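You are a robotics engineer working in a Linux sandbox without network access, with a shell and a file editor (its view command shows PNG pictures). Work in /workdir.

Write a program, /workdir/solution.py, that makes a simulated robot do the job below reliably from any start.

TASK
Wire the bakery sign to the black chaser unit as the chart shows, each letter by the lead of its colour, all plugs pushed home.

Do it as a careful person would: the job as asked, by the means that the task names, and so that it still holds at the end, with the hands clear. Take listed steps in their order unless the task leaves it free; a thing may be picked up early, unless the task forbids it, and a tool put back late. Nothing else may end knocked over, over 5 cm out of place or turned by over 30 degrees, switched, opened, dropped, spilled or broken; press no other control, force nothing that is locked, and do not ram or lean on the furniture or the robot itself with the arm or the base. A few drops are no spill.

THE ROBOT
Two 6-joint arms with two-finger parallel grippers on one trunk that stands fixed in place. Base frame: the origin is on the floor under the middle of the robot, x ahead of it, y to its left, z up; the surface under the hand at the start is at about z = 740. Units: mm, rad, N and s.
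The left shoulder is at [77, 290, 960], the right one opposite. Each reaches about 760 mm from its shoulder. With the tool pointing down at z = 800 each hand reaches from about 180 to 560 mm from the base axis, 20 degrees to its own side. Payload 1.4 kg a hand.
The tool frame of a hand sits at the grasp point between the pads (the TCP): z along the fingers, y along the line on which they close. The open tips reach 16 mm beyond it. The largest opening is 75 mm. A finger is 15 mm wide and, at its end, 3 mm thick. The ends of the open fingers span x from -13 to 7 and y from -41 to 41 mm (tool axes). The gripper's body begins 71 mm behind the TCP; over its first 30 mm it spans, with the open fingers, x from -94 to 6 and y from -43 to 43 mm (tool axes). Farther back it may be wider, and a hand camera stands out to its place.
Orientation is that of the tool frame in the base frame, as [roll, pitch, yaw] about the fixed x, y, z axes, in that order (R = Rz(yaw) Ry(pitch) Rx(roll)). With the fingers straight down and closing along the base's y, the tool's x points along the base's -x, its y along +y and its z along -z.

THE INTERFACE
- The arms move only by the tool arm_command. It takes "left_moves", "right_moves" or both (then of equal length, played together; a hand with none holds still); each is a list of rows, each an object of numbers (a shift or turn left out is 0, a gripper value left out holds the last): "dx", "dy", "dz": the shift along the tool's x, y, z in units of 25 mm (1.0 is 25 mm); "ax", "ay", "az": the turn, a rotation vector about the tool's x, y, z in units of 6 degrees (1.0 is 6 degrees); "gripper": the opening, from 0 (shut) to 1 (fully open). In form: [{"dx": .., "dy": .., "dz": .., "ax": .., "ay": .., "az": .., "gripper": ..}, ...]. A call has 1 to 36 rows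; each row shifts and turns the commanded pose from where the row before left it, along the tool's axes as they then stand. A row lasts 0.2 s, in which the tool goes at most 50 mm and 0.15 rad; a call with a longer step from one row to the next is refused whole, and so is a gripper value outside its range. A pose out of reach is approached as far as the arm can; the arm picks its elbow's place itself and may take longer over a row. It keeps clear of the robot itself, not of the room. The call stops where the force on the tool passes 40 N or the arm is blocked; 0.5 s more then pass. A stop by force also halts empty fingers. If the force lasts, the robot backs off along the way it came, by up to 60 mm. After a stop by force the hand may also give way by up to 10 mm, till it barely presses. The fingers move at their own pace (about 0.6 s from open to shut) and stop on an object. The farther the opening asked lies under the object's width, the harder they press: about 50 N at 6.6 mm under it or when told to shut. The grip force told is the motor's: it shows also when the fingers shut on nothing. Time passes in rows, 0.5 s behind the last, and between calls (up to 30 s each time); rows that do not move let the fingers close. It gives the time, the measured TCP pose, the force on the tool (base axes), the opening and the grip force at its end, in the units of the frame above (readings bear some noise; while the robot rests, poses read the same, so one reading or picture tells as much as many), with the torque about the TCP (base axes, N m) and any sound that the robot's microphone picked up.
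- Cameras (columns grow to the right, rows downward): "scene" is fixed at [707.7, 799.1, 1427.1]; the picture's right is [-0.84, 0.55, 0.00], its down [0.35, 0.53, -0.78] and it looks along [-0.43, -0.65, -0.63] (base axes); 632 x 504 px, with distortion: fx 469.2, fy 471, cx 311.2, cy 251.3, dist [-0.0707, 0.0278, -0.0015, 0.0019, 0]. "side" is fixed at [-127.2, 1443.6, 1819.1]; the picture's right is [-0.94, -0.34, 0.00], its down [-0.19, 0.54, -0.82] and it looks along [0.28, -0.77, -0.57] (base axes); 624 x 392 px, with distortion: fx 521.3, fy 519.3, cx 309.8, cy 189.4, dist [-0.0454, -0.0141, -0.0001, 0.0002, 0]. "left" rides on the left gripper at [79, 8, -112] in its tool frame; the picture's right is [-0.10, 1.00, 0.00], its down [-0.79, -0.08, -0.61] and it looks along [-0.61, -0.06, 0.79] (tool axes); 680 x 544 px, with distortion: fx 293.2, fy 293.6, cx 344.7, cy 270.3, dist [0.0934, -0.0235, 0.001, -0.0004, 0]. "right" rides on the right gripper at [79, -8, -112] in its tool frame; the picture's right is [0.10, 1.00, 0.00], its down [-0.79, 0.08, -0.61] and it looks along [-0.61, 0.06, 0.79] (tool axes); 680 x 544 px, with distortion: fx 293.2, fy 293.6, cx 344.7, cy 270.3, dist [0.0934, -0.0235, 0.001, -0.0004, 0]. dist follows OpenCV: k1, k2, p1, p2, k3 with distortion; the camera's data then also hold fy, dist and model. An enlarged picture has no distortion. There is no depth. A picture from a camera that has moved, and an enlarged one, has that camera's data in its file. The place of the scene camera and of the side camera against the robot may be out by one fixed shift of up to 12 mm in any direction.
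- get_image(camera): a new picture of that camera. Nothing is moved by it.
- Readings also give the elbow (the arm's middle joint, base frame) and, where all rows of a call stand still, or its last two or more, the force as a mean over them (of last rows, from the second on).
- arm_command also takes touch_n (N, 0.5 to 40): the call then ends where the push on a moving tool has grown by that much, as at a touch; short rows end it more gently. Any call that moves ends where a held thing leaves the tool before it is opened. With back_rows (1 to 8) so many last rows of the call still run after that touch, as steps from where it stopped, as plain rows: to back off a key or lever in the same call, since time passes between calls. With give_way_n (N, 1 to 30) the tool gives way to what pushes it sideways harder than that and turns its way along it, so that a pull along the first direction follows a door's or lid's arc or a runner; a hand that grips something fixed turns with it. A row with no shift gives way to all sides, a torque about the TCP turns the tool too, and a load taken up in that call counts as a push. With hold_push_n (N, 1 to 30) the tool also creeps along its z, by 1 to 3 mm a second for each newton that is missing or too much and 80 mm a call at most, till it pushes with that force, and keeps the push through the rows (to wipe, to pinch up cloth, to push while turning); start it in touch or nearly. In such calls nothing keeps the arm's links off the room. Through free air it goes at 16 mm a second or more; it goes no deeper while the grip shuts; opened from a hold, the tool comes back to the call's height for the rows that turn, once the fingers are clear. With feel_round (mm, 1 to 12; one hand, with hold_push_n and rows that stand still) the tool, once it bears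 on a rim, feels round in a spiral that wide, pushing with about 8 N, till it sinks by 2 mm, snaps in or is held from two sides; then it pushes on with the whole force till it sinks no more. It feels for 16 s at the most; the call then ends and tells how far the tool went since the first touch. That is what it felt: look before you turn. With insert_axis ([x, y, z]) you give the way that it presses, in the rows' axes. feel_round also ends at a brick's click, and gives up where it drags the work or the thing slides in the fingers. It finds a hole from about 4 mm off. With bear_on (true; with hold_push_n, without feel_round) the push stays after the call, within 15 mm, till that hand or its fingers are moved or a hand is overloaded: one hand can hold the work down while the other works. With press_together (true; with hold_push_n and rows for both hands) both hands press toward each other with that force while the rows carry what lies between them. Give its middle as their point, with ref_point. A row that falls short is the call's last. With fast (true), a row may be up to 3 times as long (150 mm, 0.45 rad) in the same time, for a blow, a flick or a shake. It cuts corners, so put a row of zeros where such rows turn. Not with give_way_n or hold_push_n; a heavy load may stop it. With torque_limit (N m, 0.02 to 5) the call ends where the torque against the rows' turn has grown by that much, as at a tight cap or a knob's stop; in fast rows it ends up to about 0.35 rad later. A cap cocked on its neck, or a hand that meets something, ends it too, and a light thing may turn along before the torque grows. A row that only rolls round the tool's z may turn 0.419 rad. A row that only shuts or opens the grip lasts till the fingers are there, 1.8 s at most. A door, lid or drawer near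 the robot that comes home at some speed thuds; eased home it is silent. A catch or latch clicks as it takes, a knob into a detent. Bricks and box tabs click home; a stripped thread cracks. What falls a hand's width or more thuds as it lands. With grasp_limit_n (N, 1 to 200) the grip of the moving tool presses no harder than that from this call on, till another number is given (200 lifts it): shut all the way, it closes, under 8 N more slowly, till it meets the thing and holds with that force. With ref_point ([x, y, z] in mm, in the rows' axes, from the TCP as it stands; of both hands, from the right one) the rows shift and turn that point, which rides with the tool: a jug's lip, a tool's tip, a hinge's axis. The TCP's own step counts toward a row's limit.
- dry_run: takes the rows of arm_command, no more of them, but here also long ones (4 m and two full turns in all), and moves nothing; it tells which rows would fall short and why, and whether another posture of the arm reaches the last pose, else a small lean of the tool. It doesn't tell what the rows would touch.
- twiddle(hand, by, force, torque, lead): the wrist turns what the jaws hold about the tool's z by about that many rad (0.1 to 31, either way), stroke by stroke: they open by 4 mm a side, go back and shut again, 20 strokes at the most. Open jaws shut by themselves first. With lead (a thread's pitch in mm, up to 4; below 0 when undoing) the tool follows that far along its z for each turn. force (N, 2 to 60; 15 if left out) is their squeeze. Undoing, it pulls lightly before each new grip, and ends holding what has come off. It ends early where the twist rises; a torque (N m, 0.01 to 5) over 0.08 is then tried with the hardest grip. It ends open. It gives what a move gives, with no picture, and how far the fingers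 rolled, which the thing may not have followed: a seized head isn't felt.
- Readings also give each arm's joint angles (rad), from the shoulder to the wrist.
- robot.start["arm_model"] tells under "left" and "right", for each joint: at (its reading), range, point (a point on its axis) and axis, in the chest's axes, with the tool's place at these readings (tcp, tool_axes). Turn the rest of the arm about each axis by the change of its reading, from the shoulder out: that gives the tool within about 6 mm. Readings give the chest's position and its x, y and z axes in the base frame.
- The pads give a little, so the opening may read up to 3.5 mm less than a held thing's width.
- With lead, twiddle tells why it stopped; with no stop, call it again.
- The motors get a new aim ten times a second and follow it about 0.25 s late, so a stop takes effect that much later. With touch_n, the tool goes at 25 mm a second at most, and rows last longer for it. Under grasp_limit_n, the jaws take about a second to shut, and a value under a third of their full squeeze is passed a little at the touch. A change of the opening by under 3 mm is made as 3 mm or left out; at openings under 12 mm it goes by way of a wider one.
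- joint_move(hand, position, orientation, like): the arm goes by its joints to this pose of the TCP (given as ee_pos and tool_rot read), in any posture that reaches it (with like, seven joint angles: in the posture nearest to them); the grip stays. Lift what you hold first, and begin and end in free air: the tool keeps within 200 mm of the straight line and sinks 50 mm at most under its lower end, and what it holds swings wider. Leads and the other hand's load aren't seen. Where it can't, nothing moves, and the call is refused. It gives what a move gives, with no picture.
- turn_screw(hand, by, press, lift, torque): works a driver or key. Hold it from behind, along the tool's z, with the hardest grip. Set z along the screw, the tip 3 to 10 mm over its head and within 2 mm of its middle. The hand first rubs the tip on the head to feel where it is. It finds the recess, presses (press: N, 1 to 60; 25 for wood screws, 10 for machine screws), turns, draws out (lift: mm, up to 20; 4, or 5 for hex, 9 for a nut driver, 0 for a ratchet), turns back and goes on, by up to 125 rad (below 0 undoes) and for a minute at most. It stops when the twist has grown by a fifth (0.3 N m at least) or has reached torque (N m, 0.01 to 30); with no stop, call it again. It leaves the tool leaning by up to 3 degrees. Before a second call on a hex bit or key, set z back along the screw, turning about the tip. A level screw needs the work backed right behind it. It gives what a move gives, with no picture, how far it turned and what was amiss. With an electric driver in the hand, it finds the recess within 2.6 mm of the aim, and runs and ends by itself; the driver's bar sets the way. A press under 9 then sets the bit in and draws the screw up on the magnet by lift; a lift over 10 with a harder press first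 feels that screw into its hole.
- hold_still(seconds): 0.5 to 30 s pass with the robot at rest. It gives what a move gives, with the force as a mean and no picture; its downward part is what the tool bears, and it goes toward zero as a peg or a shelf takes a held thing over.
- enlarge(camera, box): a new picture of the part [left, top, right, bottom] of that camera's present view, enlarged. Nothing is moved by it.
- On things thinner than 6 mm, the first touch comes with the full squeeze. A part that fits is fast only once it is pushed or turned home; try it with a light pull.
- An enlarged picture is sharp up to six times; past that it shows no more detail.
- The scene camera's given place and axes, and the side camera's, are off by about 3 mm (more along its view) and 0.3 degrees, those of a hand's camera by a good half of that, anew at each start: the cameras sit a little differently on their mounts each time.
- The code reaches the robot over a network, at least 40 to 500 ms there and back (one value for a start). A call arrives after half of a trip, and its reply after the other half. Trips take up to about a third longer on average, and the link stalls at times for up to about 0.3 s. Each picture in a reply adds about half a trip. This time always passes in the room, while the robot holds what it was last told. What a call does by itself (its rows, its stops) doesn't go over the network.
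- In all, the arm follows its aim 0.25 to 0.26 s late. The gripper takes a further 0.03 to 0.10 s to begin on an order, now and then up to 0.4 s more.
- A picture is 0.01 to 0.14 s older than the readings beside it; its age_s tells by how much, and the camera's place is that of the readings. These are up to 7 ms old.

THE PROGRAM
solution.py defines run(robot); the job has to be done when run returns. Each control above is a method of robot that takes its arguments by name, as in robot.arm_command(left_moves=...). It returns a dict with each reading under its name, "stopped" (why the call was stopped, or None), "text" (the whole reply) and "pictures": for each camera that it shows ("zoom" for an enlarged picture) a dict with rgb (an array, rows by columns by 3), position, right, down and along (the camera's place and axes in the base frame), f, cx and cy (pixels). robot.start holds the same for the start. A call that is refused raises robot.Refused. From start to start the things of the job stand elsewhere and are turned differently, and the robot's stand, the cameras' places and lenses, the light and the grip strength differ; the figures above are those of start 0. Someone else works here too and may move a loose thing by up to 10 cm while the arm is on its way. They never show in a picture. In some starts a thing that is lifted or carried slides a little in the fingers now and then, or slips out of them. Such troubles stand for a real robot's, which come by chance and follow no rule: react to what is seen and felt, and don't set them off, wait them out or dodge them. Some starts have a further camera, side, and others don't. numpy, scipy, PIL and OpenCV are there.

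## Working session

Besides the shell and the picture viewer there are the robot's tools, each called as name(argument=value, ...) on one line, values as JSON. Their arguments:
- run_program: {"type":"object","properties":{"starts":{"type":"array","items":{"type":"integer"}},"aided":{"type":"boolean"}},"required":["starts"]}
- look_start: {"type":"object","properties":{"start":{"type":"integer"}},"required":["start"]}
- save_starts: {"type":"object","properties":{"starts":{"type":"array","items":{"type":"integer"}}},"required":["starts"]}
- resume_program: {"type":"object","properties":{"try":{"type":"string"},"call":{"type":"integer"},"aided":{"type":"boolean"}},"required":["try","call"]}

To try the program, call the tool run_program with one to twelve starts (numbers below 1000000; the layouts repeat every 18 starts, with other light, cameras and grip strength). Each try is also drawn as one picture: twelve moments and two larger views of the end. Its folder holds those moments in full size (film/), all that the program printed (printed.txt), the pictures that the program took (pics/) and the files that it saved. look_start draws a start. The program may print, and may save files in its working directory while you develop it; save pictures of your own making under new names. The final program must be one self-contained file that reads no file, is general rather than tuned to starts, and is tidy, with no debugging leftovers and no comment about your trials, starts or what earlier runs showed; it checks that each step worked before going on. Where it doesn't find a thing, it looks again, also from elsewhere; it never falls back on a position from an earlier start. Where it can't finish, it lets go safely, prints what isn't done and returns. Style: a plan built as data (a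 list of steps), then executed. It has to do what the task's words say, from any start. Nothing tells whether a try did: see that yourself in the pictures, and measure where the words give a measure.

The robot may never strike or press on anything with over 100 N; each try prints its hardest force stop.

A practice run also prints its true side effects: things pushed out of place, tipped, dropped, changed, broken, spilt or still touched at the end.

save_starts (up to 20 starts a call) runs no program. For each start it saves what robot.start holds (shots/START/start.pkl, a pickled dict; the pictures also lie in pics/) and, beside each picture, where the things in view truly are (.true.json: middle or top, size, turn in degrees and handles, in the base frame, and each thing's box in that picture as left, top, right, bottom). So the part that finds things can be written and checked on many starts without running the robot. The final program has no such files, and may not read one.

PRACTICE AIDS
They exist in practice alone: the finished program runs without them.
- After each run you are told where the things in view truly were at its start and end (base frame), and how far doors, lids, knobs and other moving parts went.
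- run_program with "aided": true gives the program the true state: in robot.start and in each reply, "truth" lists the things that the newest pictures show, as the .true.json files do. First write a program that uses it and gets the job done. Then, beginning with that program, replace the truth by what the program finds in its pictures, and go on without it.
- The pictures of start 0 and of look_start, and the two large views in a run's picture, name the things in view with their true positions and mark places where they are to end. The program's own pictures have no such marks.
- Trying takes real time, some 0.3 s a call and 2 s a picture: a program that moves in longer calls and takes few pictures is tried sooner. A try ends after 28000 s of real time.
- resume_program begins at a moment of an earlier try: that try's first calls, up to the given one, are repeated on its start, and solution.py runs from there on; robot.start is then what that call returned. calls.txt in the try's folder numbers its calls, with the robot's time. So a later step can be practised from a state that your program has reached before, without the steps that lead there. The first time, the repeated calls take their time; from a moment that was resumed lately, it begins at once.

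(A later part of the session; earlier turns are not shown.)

View /workdir/v/a.png

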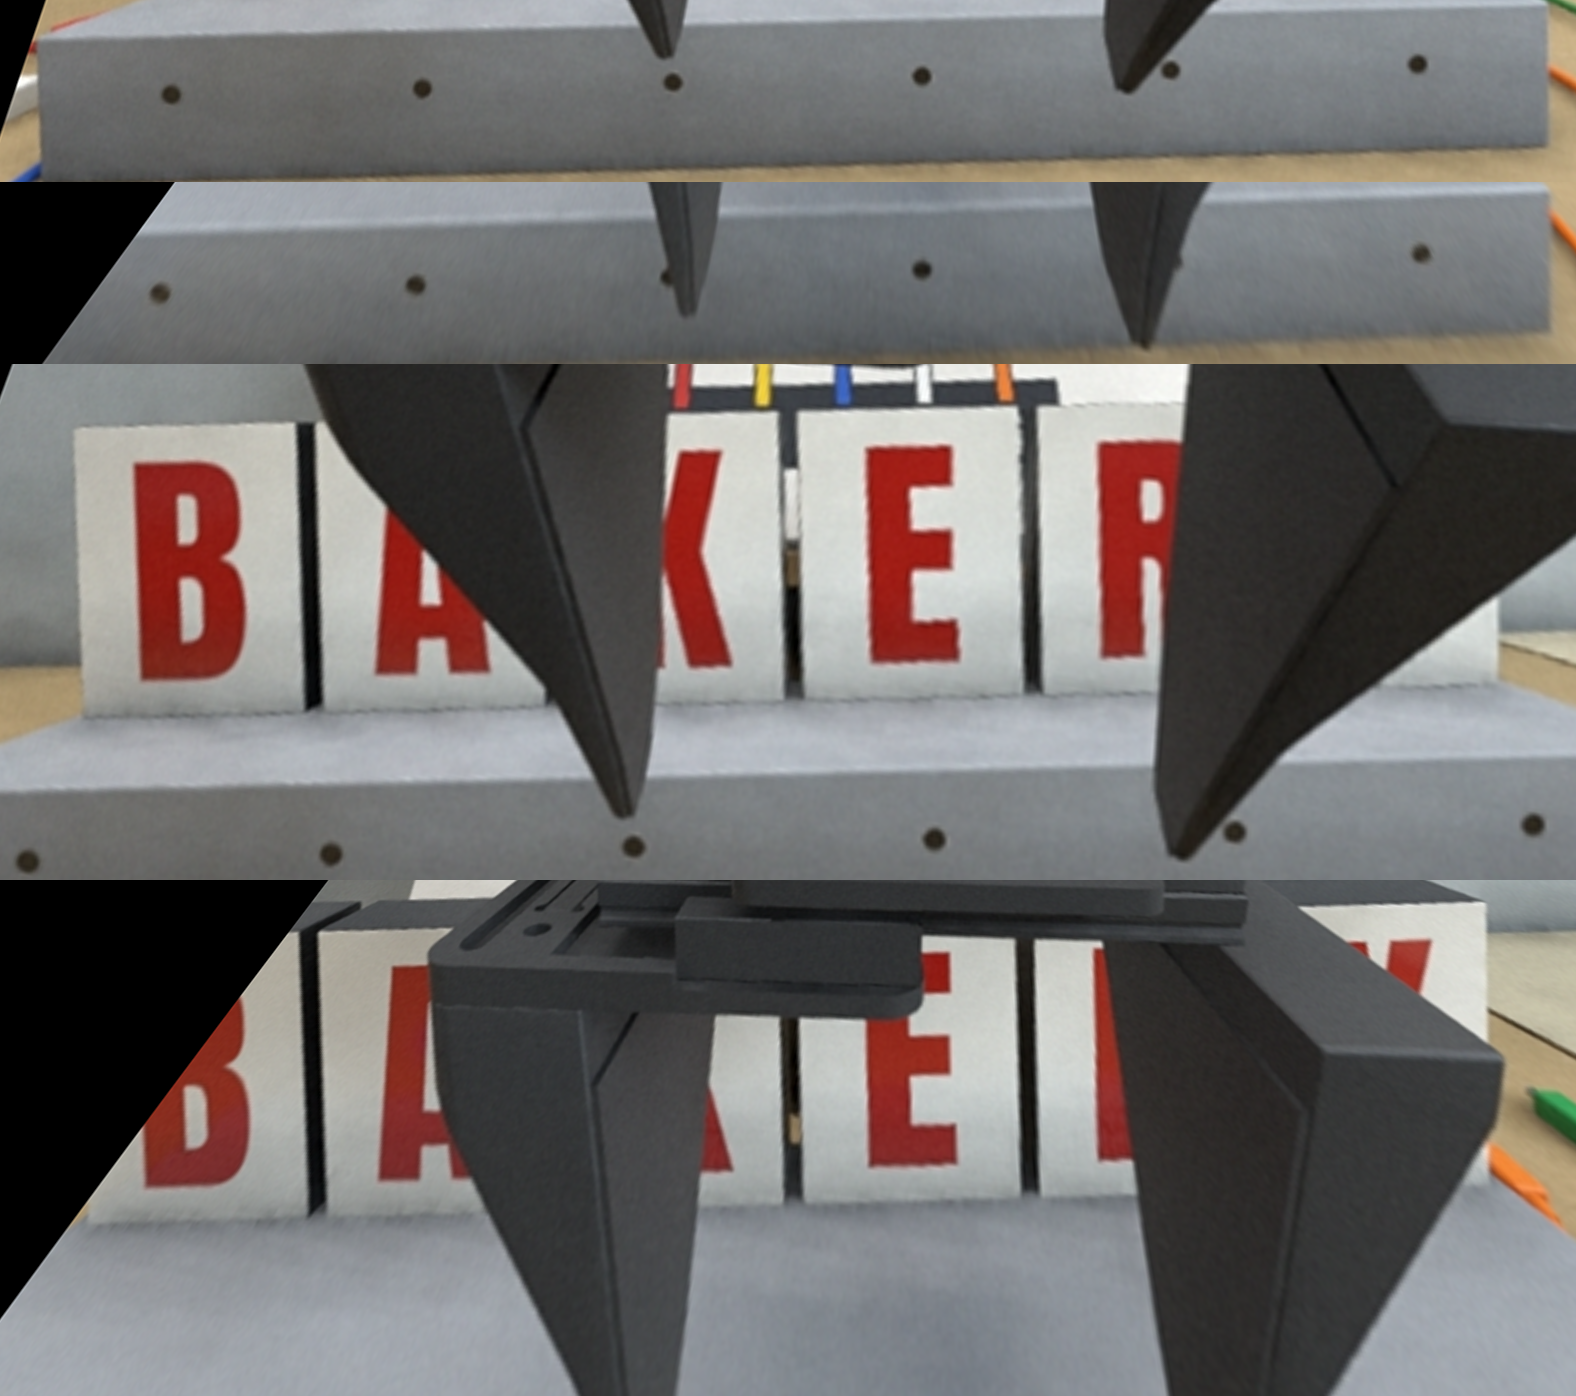

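```bash
cd /workdir && cat > vis0.py <<'EOF'
import numpy as np, cv2
from scipy.spatial.transform import Rotation as Rot
from scipy.optimize import least_squares
X_,Y_,Z_=np.eye(3)
def turn(v): return Rot.from_rotvec(v).as_matrix()
class View:
    def __init__(s,p):
        s.rgb=p['rgb']; s.K=np.array([[p['f'],0,p['cx']],[0,p.get('fy',p['f']),p['cy']],[0,0,1.]])
        s.d=np.array(p.get('dist',np.zeros(5)),float)
        u,_,v=np.linalg.svd(np.array([p['right'],p['down'],p['along']]).T); s.R=u@v; s.C=np.array(p['position'],float)
    def px(s,P,R=None,C=None):
        q=(np.asarray(P,float)-(s.C if C is None else C))@(s.R if R is None else R)
        z=np.maximum(q[...,2],1e-3); x=q[...,0]/z; y=q[...,1]/z; r=np.minimum(x*x+y*y,3.0); d=s.d; k=1+d[0]*r+d[1]*r*r
        return np.stack([(x*k+2*d[2]*x*y+d[3]*(r+2*x*x))*s.K[0,0]+s.K[0,2],(y*k+d[2]*(r+2*y*y)+2*d[3]*x*y)*s.K[1,1]+s.K[1,2]],-1)
    def ray(s,uv):
        n=cv2.undistortPoints(np.asarray(uv,float).reshape(-1,1,2),s.K,s.d).reshape(-1,2)
        return np.c_[n,np.ones(len(n))]@s.R.T
    def flat(s,o,a,b,w,h,res):
        u=np.arange(-w,w+res/2,res); v=np.arange(-h,h+res/2,res)
        P=o+u[None,:,None]*a+v[:,None,None]*b
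        m=s.px(P).astype(np.float32)
        return cv2.remap(s.rgb,m,None,cv2.INTER_LINEAR).astype(np.float32),P
def blobs(mask,P,res):
    n,lab,st,ce=cv2.connectedComponentsWithStats(mask.astype(np.uint8))
    o=P[0,0]; a=P[0,1]-o; b=P[1,0]-o
    return [(o+a*ce[i,0]+b*ce[i,1],st[i,4]*res*res,st[i,2]*res,st[i,3]*res) for i in range(1,n)]
def disc(r): return cv2.getStructuringElement(cv2.MORPH_ELLIPSE,(2*int(r)+1,)*2)
def digits(v,o,A,reach):
    res=0.4
    im,P=v.flat(o+A@[-27,0,0],A[:,1],A[:,0],115+reach,14+reach,res)
    g=im.min(2); bg=cv2.morphologyEx(g,cv2.MORPH_OPEN,disc(4.5/res)); top=cv2.dilate(g,disc(5/res))
    m=(g>(bg+top)/2)&(top-bg>70)&(bg<0.62*top)
    return [b for b in blobs(m,P,res) if 50<b[1]<220 and 7<b[2]<24 and 12<b[3]<30]
def ring(v,p,A,reach):
    res=0.15; r=3.6
    im,P=v.flat(p,A[:,1],A[:,0],reach+5,reach+5,res)
    g=im.mean(2); k=int(5/res); yy,xx=np.mgrid[-k:k+1,-k:k+1]*res; d=np.hypot(xx,yy)
    T=np.exp(-((d-r)/0.45)**2).astype(np.float32); M=((d>2.4)&(d<5)).astype(np.float32)
    c=np.nan_to_num(cv2.matchTemplate(g,T,cv2.TM_CCOEFF_NORMED,mask=M),posinf=0,neginf=0)
    i,j=np.unravel_index(c.argmax(),c.shape)
    return P[i+k,j+k],c[i,j]
def holes(v,o,A,reach):
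    res=0.4
    im,P=v.flat(o,A[:,1],A[:,2],215+reach,8+reach,res)
    g=cv2.GaussianBlur(im.mean(2),(0,0),1); bg=cv2.morphologyEx(g,cv2.MORPH_CLOSE,disc(6/res)); low=cv2.erode(g,disc(4/res))
    m=(g<(bg+low)/2)&(low<0.72*bg)
    return [b for b in blobs(m,P,res) if 15<b[1]<60 and 4<b[2]<11 and 4<b[3]<11 and b[1]>0.55*b[2]*b[3]]
def letters(v,o,A,reach):
    res=0.7
    im,P=v.flat(o,A[:,1],A[:,2],235+reach,45+reach,res)
    red=(im[...,0]-im[...,1])/(im[...,0]+10)
    return [b for b in blobs((red>0.36)&(im[...,1]<im[...,2]*1.6+10),P,res) if 700<b[1]<3000 and 22<b[2]<60 and 60<b[3]<95]
def pair(found,model,reach):
    best=[];bs=-1
    for f in found:
        for m in model:
            sh=f[0]-m
            if np.linalg.norm(sh)>reach: continue
            ps=[]
            for k,n in enumerate(model):
                d=[np.linalg.norm(g[0]-n-sh) for g in found]; j=int(np.argmin(d))
                if d[j]<3+0.1*np.linalg.norm(n-m): ps.append((k,found[j]))
            sc=len(ps)-np.linalg.norm(sh)/reach*0.9
            if sc>bs: best,bs=ps,sc
    return best
EOF
cat > ba1.py <<'EOF'
import sys,pickle
from vis0 import *
np.set_printoptions(precision=2,suppress=True,linewidth=200)
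CY=100-40*np.arange(6); SY=205-82*np.arange(6)
MC=np.array([[-27,y,0] for y in CY]+[[0,y,0] for y in CY],float)
MS=np.array([[0,y,0] for y in SY]+[[65,y,69] for y in SY],float)
def detect(v,ch,sg,stage):
    obs=[]
    reach=(30,8,4)[stage]
    o,A=ch; W=o+MC@A.T
    for k,b in pair(digits(v,o,A,reach),W[:6],reach): obs.append((k,v.px(b[0]),b[1]))
    if stage:
        for k in range(6,12):
            p,c=ring(v,W[k],A,3)
            if c>0.45: obs.append((k,v.px(p),c))
    o,A=sg; W=o+MS@A.T
    for k,b in pair(holes(v,o,A,reach),W[:6],reach): obs.append((12+k,v.px(b[0]),b[1]))
    if stage:
        for k,b in pair(letters(v,W[6:].mean(0),A,15),W[6:],15): obs.append((18+k,v.px(b[0]),b[1]))
    return obs
def world(ch,sg): return np.vstack([ch[0]+MC@ch[1].T,sg[0]+MS@sg[1].T])
def refine(v,W,obs,R0,C0):
    obs=[o for o in obs if o[0]<18]
    if not obs: return
    k=[o[0] for o in obs]; uv=np.array([o[1] for o in obs])
    f=lambda x:np.r_[((v.px(W[k],turn(x[:3]*.03)@R0,C0+x[3:]*6)-uv)/1.0).ravel(),x]
    x=least_squares(f,np.zeros(6),loss='soft_l1').x; v.R=turn(x[:3]*.03)@R0; v.C=C0+x[3:]*6
def findrow(v,fn,o,model,off):
    best=None
    for yaw in (0,):
        f=fn(v,o,np.eye(3),170)
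        ps=pair(f,o+model,170)
    assert len(ps)>=6,len(ps)
    P=np.array([b[0] for k,b in ps]); d=P[0]-P[-1]; A=turn([0,0,np.arctan2(-d[0],d[1])]); return P.mean(0)-A@off,A
if __name__=='__main__':
  for folder in sys.argv[1:]:
    L=[e for e in pickle.load(open(folder+'/log.pkl','rb'))['log'] if e['cam'] in('left','right') and 'zoom' not in e]
    ch=findrow(View(L[4]['pic']),digits,np.array([330,0,773.]),MC[:6],[-27,0,0])
    sg=None
    for i in (9,10,11,8,13,14,15,16,36,37,38):
        v=View(L[i]['pic']); R0,C0=v.R,v.C
        f=holes(v,ch[0]+ch[1]@[175,0,-4],ch[1],60); ps=pair(f,ch[0]+[175,0,-4]+MS[:6],70)
        if len(ps)==6:
            d=v.ray([v.px(b[0]) for k,b in ps]); Pp=v.C+d*((769-v.C[2])/d[:,2:]); 
            D=Pp[0]-Pp[-1]; sg=(Pp.mean(0),ch[1]); print(i,Pp.mean(0),np.linalg.norm(D)/5); break
    print(folder,ch[0],np.degrees(np.arctan2(ch[1][1,0],ch[1][0,0])),sg and sg[0])
    sg=(ch[0]+ch[1]@[172,np.dot(sg[0]-ch[0],ch[1][:,1]),-4],ch[1])
    W=world(ch,sg); out=[]
    for e in L:
        v=View(e['pic']); R0,C0=v.R,v.C
        for st in (0,1,1):
            obs=detect(v,ch,sg,st); refine(v,W,obs,R0,C0)
        out.append(dict(obs=obs,R=v.R,C=v.C,R0=R0,C0=C0,K=v.K,d=v.d,r=e['r'],cam=e['cam']))
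    print([len(o['obs']) for o in out])
    pickle.dump(dict(out=out,ch=ch,sg=sg),open(folder+'/obs.pkl','wb'))
EOF
time python3 ba1.py runs/003_start0 runs/003_start4 runs/003_start7
```

```text
9 [473.37   8.96 769.  ] 91.40307963708861
runs/003_start0 [278.68  19.06 773.  ] 3.0984239712418384 [473.37   8.96 769.  ]
[9, 8, 12, 19, 18, 18, 13, 13, 13, 15, 14, 11, 11, 7, 5, 8, 4, 7, 9, 3, 6, 5, 12, 11, 10, 18, 11, 13, 10, 18, 21, 17, 17, 13, 13, 12, 8, 10, 16, 15, 5, 8, 8, 5, 6, 4, 3, 0, 4, 19, 9, 10, 20, 13]
37 [576.55 112.59 769.  ] 90.77639295418325
runs/003_start4 [382.41  91.25 773.  ] 3.3809677790442634 [576.55 112.59 769.  ]
[17, 8, 13, 16, 16, 16, 14, 14, 16, 21, 21, 12, 16, 15, 15, 13, 5, 15, 16, 11, 10, 11, 10, 11, 16, 13, 16, 12, 9, 13, 18, 15, 15, 13, 12, 15, 20, 20, 18, 9, 13, 17, 17, 17, 10, 17, 5, 2, 5, 14, 8, 9, 17, 10]
9 [522.01 -74.24 769.  ] 86.25766824366856
runs/003_start7 [331.95 -69.02 773.  ] -1.8798520049351068 [522.01 -74.24 769.  ]
[12, 9, 10, 18, 18, 17, 15, 15, 16, 20, 20, 20, 15, 13, 18, 15, 12, 6, 11, 1, 3, 3, 18, 7, 12, 18, 12, 21, 17, 16, 17, 16, 18, 16, 13, 15, 14, 13, 5, 16, 17, 15, 0, 0, 8, 16, 11, 10, 10, 15, 15, 17, 15, 19]
real	0m31.634s
user	0m31.320s
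sys	0m1.028s
```

```bash
cd /workdir && cat > ba2.py <<'EOF'
import sys,pickle
from ba1 import *
from scipy.sparse import lil_matrix
F=['runs/003_start0','runs/003_start4','runs/003_start7']
Ds=[pickle.load(open(f+'/obs.pkl','rb')) for f in F]
pics=[(s,o) for s,d in enumerate(Ds) for o in d['out'] if len(o['obs'])>=9]
for k in range(24):
    a=[ob[2] for s,o in pics for ob in o['obs'] if ob[0]==k]; print(k,len(a),np.percentile(a,[10,50,90]) if a else '')
area={k:np.median([ob[2] for s,o in pics for ob in o['obs'] if ob[0]==k]) for k in range(24)}
for s,o in pics: o['obs']=[ob for ob in o['obs'] if not(ob[0]<6 or ob[0]>=18) or abs(ob[2]/area[ob[0]]-1)<0.1]
def model(x):
    mc=MC.copy(); ms=MS.copy(); mc[:6,:2]+=x[:12].reshape(6,2); ms[:6,1]*=1+x[12]/100; ms[6:,0]+=x[13]; ms[6:,1:]+=x[14:26].reshape(6,2); ms[:,2]+=x[26]; return mc,ms
def Wd(x,s):
    mc,ms=model(x); ch=Ds[s]['ch']; sg=Ds[s]['sg']; q=x[27+3*s:30+3*s]
    return np.vstack([ch[0]+mc@ch[1].T,sg[0]+[q[0],q[1],0]+ms@(turn([0,0,q[2]/100])@sg[1]).T])
v=View.__new__(View)
n0=36
def res(x):
    W=[Wd(x,s) for s in range(3)]; out=[]
    for i,(s,o) in enumerate(pics):
        c=x[n0+6*i:n0+6*i+6]; v.K,v.d=o['K'],o['d']
        out+=[((v.px(W[s][[b[0] for b in o['obs']]],turn(c[:3]/100)@o['R'],o['C']+c[3:])-[b[1] for b in o['obs']])/0.3).ravel(),c/[10,10,10,30,30,30]]
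    return np.concatenate(out)
x=np.zeros(n0+6*len(pics)); m=len(res(x)); S=lil_matrix((m,len(x)),dtype=int); S[:,:n0]=1; r=0
for i,(s,o) in enumerate(pics): n=2*len(o['obs'])+6; S[r:r+n,n0+6*i:n0+6*i+6]=1; r+=n
from scipy.optimize._numdiff import approx_derivative,group_columns
from scipy.sparse.linalg import spsolve
from scipy.sparse import diags
G=group_columns(S)
for it in range(25):
    r=res(x); w=1/np.sqrt(1+(r/max(1,20*.7**it))**2); J=diags(w)@approx_derivative(res,x,method='2-point',abs_step=1e-4,sparsity=(S,G))
    x=x-spsolve((J.T@J+diags(np.full(len(x),1e-6))).tocsc(),J.T@(w*r))
r=res(x); print(np.percentile(abs(r)*.3,[50,75,90,97])); mc,ms=model(x); print(mc[:6],ms,x[27:36])
for i,(s,o) in enumerate(pics):
    c=x[n0+6*i:n0+6*i+6]; o['R']=turn(c[:3]/100)@o['R']; o['C']=o['C']+c[3:]
for s in range(3):
    W=Wd(x,s); A=Ds[s]['ch'][1]; print('sign in chaser frame',(W[12:18].mean(0)-W[6:12].mean(0))@A)
pickle.dump(dict(pics=pics,W=[Wd(x,s) for s in range(3)]),open('ba2.pkl','wb'))
EOF
time python3 ba2.py
```

```text
0 98 [ 99.1  106.48 112.42]
1 107 [119.46 126.88 136.54]
2 109 [119.55 125.76 134.82]
3 112 [114.78 124.48 131.2 ]
4 113 [128.54 138.56 147.9 ]
5 107 [129.31 138.24 151.42]
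6 91 [0.57 0.77 0.89]
7 100 [0.58 0.77 0.9 ]
8 106 [0.58 0.77 0.9 ]
9 106 [0.58 0.77 0.9 ]
10 111 [0.59 0.74 0.89]
11 93 [0.58 0.75 0.88]
12 58 [22.42 25.76 31.09]
13 72 [21.46 24.48 30.03]
14 68 [21.5  24.08 29.22]
15 72 [21.92 24.24 28.26]
16 78 [21.6  24.88 29.97]
17 71 [20.32 25.12 30.4 ]
18 38 [1519.39 1860.04 2113.22]
19 33 [1414.24 1784.09 1955.59]
20 32 [1550.02 1817.65 2002.58]
21 29 [1232.55 1474.9  1593.68]
22 28 [1509.98 1976.41 2091.17]
23 31 [ 948.15 1284.29 1383.27]
[0.05 0.09 0.14 0.25]
[[-27.57 100.2    0.  ]
 [-27.13  60.09   0.  ]
 [-26.81  19.44   0.  ]
 [-26.88 -20.49   0.  ]
 [-26.5  -59.77   0.  ]
 [-26.82 -99.43   0.  ]] [[   0.    205.06   -3.22]
 [   0.    123.04   -3.22]
 [   0.     41.01   -3.22]
 [   0.    -41.01   -3.22]
 [   0.   -123.04   -3.22]
 [   0.   -205.06   -3.22]
 [  69.57  205.63   66.03]
 [  69.57  123.23   64.91]
 [  69.57   42.41   66.25]
 [  69.57  -39.06   65.95]
 [  69.57 -122.98   67.07]
 [  69.57 -204.78   71.77]] [ 1.36 20.59 -0.    3.02 -9.79 -0.01  2.38 -1.23  0.  ]
sign in chaser frame [174.47  -0.12  -7.22]
sign in chaser frame [174.44  -0.09  -7.22]
sign in chaser frame [174.42  -0.13  -7.22]
real	0m8.606s
user	0m7.878s
sys	0m0.114s
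```

```bash
cd /workdir && cat > kin0.py <<'EOF'
import numpy as np
from scipy.spatial.transform import Rotation as Rot
def rot(a,t):
    K=np.array([[0,-a[2],a[1]],[a[2],0,-a[0]],[-a[1],a[0],0]]); return np.eye(3)+np.sin(t)*K+(1-np.cos(t))*K@K
class Chain:
    def __init__(s,m,chest=(0,0,960)):
        use=[i for i,a in enumerate(m['axis']) if np.any(a)]; s.use=use
        s.at=np.array(m['at'])[use]; s.lim=np.array(m['range'])[use]; s.pt=np.array(m['point'])[use]+chest
        s.ax=np.array(m['axis'])[use]; s.ax/=np.linalg.norm(s.ax,axis=1)[:,None]
        s.p=np.array(m['tcp'])+chest; u,_,v=np.linalg.svd(np.array(m['tool_axes']).T); s.R=u@v
    def fk(s,q):
        R=np.eye(3); t=np.zeros(3); pts=[];axs=[];Rs=[]
        for a,p,d in zip(s.ax,s.pt,q-s.at):
            pts.append(R@p+t); axs.append(R@a); Q=rot(a,d); t=t+R@(p-Q@p); R=R@Q; Rs.append(R)
        s.Rs=Rs
        return R@s.p+t,R@s.R,np.array(pts),np.array(axs)
    def ik(s,p,R,q):
        q=q.copy()
        for it in range(60):
            a,A,pts,axs=s.fk(q); e=np.r_[(p-a)/200,Rot.from_matrix(R@A.T).as_rotvec()]
            if np.linalg.norm(e)<1e-3: return q
            J=np.vstack([np.cross(axs,a-pts).T/200,axs.T]); d=J.T@np.linalg.solve(J@J.T+1e-3*np.eye(6),e)
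            q=np.clip(q+d*min(1,0.5/abs(d).max()),s.lim[:,0],s.lim[:,1])
        return None
EOF
cat > em.py <<'EOF'
import pickle,sys
from vis0 import *
from kin0 import *
np.set_printoptions(precision=2,suppress=True,linewidth=200)
B=pickle.load(open('ba2.pkl','rb')); starts=[0,4,7]
def torques(ch,q):
    p,R,pts,axs=ch.fk(q)
    com=[(1.47,1,(pts[1]+pts[2])/2),(0.98,2,(pts[2]+pts[3])/2),(0.47,3,(pts[3]+pts[4])/2),(0.4,4,pts[5]),(0.8,5,p+R@[-38,0,-95])]
    return np.array([sum(m*9.81e-3*np.cross(c-pts[j],[0,0,-1])@axs[j] for m,k,c in com if k>=j) for j in range(6)]),p,R,pts,axs
v=View.__new__(View)
for s in range(3):
    st=pickle.load(open(f'shots/{starts[s]}/start.pkl','rb')); W=B['W'][s]; c0=W[6:12].mean(0)
    P=[o for t,o in B['pics'] if t==s and sum(b[0]<12 for b in o['obs'])>=3 and sum(b[0]>=12 for b in o['obs'])>=3]
    for o in P:
        h=o['cam']; ch=Chain(st['arm_model'][h]); q=np.array(o['r'][h+'_joint angles'])[ch.use]
        o['tau'],o['p'],o['T'],o['pts'],o['axs']=torques(ch,q); o['Rs']=ch.Rs
    def fit(kind):
        def basis(o):
            tw=[]; c=o['p']
            def rj(a,pt,sg): tw.append(np.r_[a,np.cross(a,c-pt)]*sg)
            def tr(a,sg): tw.append(np.r_[0,0,0,a]*sg)
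            for j in range(6): rj(o['axs'][j],o['pts'][j],0.02)
            for a in o['T'].T: rj(a,o['C0'],0.004); tr(a,2)
            if 'c' in kind:
                for j in range(1,6): rj(o['axs'][j],o['pts'][j],o['tau'][j]*[0,.005,.005,.02,.02,.02][j])
            if 'b' in kind:
                for j in range(1,6): rj(o['axs'][j],o['pts'][j],np.tanh(o['tau'][j]/.05)*.01)
            if 'g' in kind:
                for j,Rj in enumerate([np.eye(3)]+o['Rs'][:5]):
                    for a in Rj.T: rj(a,o['pts'][j],0.004); tr(a,1.)
            if 's' in kind:
                q=np.array(o['r'][o['cam']+'_joint angles'])[[0,1,3,4,5,6]]
                for j in range(6): rj(o['axs'][j],o['pts'][j],0.01*np.sin(q[j])); rj(o['axs'][j],o['pts'][j],0.01*np.cos(q[j]))
            return np.array(tw).T
        A=[];y=[]
        for o in P:
            b=basis(o); z=np.zeros_like(b); c=o['p']
            w=np.array([np.r_[0,0,0,a] for a in np.eye(3)]+[np.r_[Z_,np.cross(Z_,c-c0)]/300]).T*30
            A.append(np.hstack([w]+([b,z] if o['cam']=='left' else [z,b])))
            dR=o['R']@o['R0'].T; y.append(np.r_[Rot.from_matrix(dR).as_rotvec(),o['C']+dR@(c-o['C0'])-c])
        A=np.array(A);y=np.array(y); sg=np.array([.002]*3+[.5]*3)
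        M=(A/sg[:,None]).reshape(-1,A.shape[2]); x=np.linalg.solve(M.T@M+np.eye(M.shape[1]),M.T@(y/sg).ravel())
        r=y-A@x; print(starts[s],kind,len(P),'rms deg',np.degrees(r[:,:3].std(0)),'mm',r[:,3:].std(0),'world',x[:4]*30)
        n=(len(x)-4)//2
        if kind in('cb',):
            for k in (0,1):
                z=x[4+k*n:4+(k+1)*n]; print('   off',np.degrees(z[:6]*.02),'mount',z[6:12],'c',z[12:17],'b',np.degrees(z[17:22]*.01))
    for k in('','c','cb','cbg','cbs','cbgs'): fit(k)
EOF
python3 em.py
```

```text
0  21 rms deg [0.17 0.24 0.13] mm [0.55 0.69 0.52] world [  7.45 -25.95  -1.71  10.13]
0 c 21 rms deg [0.09 0.11 0.13] mm [0.48 0.7  0.36] world [  7.38 -25.73   0.35  10.48]
0 cb 21 rms deg [0.09 0.09 0.12] mm [0.49 0.67 0.37] world [  7.27 -25.59   0.61  10.41]
   off [-0.97 -0.13  0.5   2.14  0.37 -2.27] mount [-0.43 -0.14  0.05  0.56  0.25  0.5 ] c [ 0.24 -0.06  0.67  0.8   0.04] b [-0.03  0.12  0.04  0.05  0.26]
   off [ 0.56 -0.08  0.1  -0.44 -2.19  0.11] mount [-1.2   0.18 -0.21 -0.38  0.1  -0.66] c [ 0.19  0.34  0.25  0.07 -0.01] b [-0.02  0.02  0.1   0.19 -0.02]
0 cbg 21 rms deg [0.09 0.08 0.09] mm [0.36 0.54 0.29] world [  7.36 -25.13   2.05  10.75]
0 cbs 21 rms deg [0.08 0.09 0.12] mm [0.46 0.66 0.34] world [  7.08 -25.4   -0.54  10.31]
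0 cbgs 21 rms deg [0.07 0.08 0.07] mm [0.32 0.53 0.26] world [  7.05 -25.51   0.69  10.06]
4  42 rms deg [0.19 0.24 0.15] mm [0.78 0.87 0.87] world [10.3   0.62  2.3  16.54]
4 c 42 rms deg [0.14 0.11 0.15] mm [0.7  0.76 0.76] world [10.8   0.65  2.32 16.37]
4 cb 42 rms deg [0.14 0.09 0.15] mm [0.7  0.77 0.73] world [10.69  0.69  2.48 16.38]
   off [-0.56 -0.09  0.52  1.35 -2.18 -3.28] mount [ 0.36 -0.96 -0.6  -0.53  0.73  1.67] c [ 0.18 -0.16  0.5   0.27  0.03] b [-0.02  0.13  0.06  0.15  0.15]
   off [0.47 0.15 0.47 0.87 0.8  0.7 ] mount [-0.23  0.75 -0.87  0.69 -0.06 -0.72] c [ 0.17 -0.22  0.46  0.21  0.03] b [0.04 0.12 0.12 0.07 0.2 ]
4 cbg 42 rms deg [0.1  0.07 0.1 ] mm [0.48 0.55 0.67] world [11.03  0.34  3.9  16.11]
4 cbs 42 rms deg [0.13 0.08 0.14] mm [0.65 0.72 0.68] world [ 9.58  1.36  1.98 16.62]
4 cbgs 42 rms deg [0.1  0.07 0.09] mm [0.47 0.52 0.64] world [ 9.89  0.32  3.34 16.01]
7  39 rms deg [0.16 0.25 0.16] mm [1.14 0.84 0.53] world [ 8.79 -5.77  1.5  -5.31]
7 c 39 rms deg [0.12 0.16 0.17] mm [0.99 0.83 0.49] world [ 9.08 -6.22  2.42 -5.48]
7 cb 39 rms deg [0.11 0.15 0.16] mm [0.98 0.82 0.46] world [ 8.99 -6.25  2.79 -5.33]
   off [ 0.63  0.29 -0.04  0.39 -0.3   1.91] mount [-0.1   0.82 -1.23  0.94 -0.5   0.15] c [ 0.15  0.19  0.34  0.18 -0.03] b [ 0.07 -0.01  0.14  0.13 -0.14]
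   off [-1.87  0.46  0.71  1.9  -2.37  0.16] mount [ 0.42  0.56 -1.17 -0.12  0.1  -0.63] c [ 0.07 -0.19  0.45  0.62  0.03] b [0.11 0.18 0.11 0.05 0.14]
7 cbg 39 rms deg [0.1  0.14 0.13] mm [0.64 0.65 0.35] world [ 9.84 -5.91  3.76 -5.02]
7 cbs 39 rms deg [0.11 0.15 0.16] mm [0.88 0.8  0.45] world [ 9.35 -6.74  2.57 -5.83]
7 cbgs 39 rms deg [0.1  0.13 0.13] mm [0.64 0.62 0.34] world [ 9.25 -6.4   3.4  -5.42]
```

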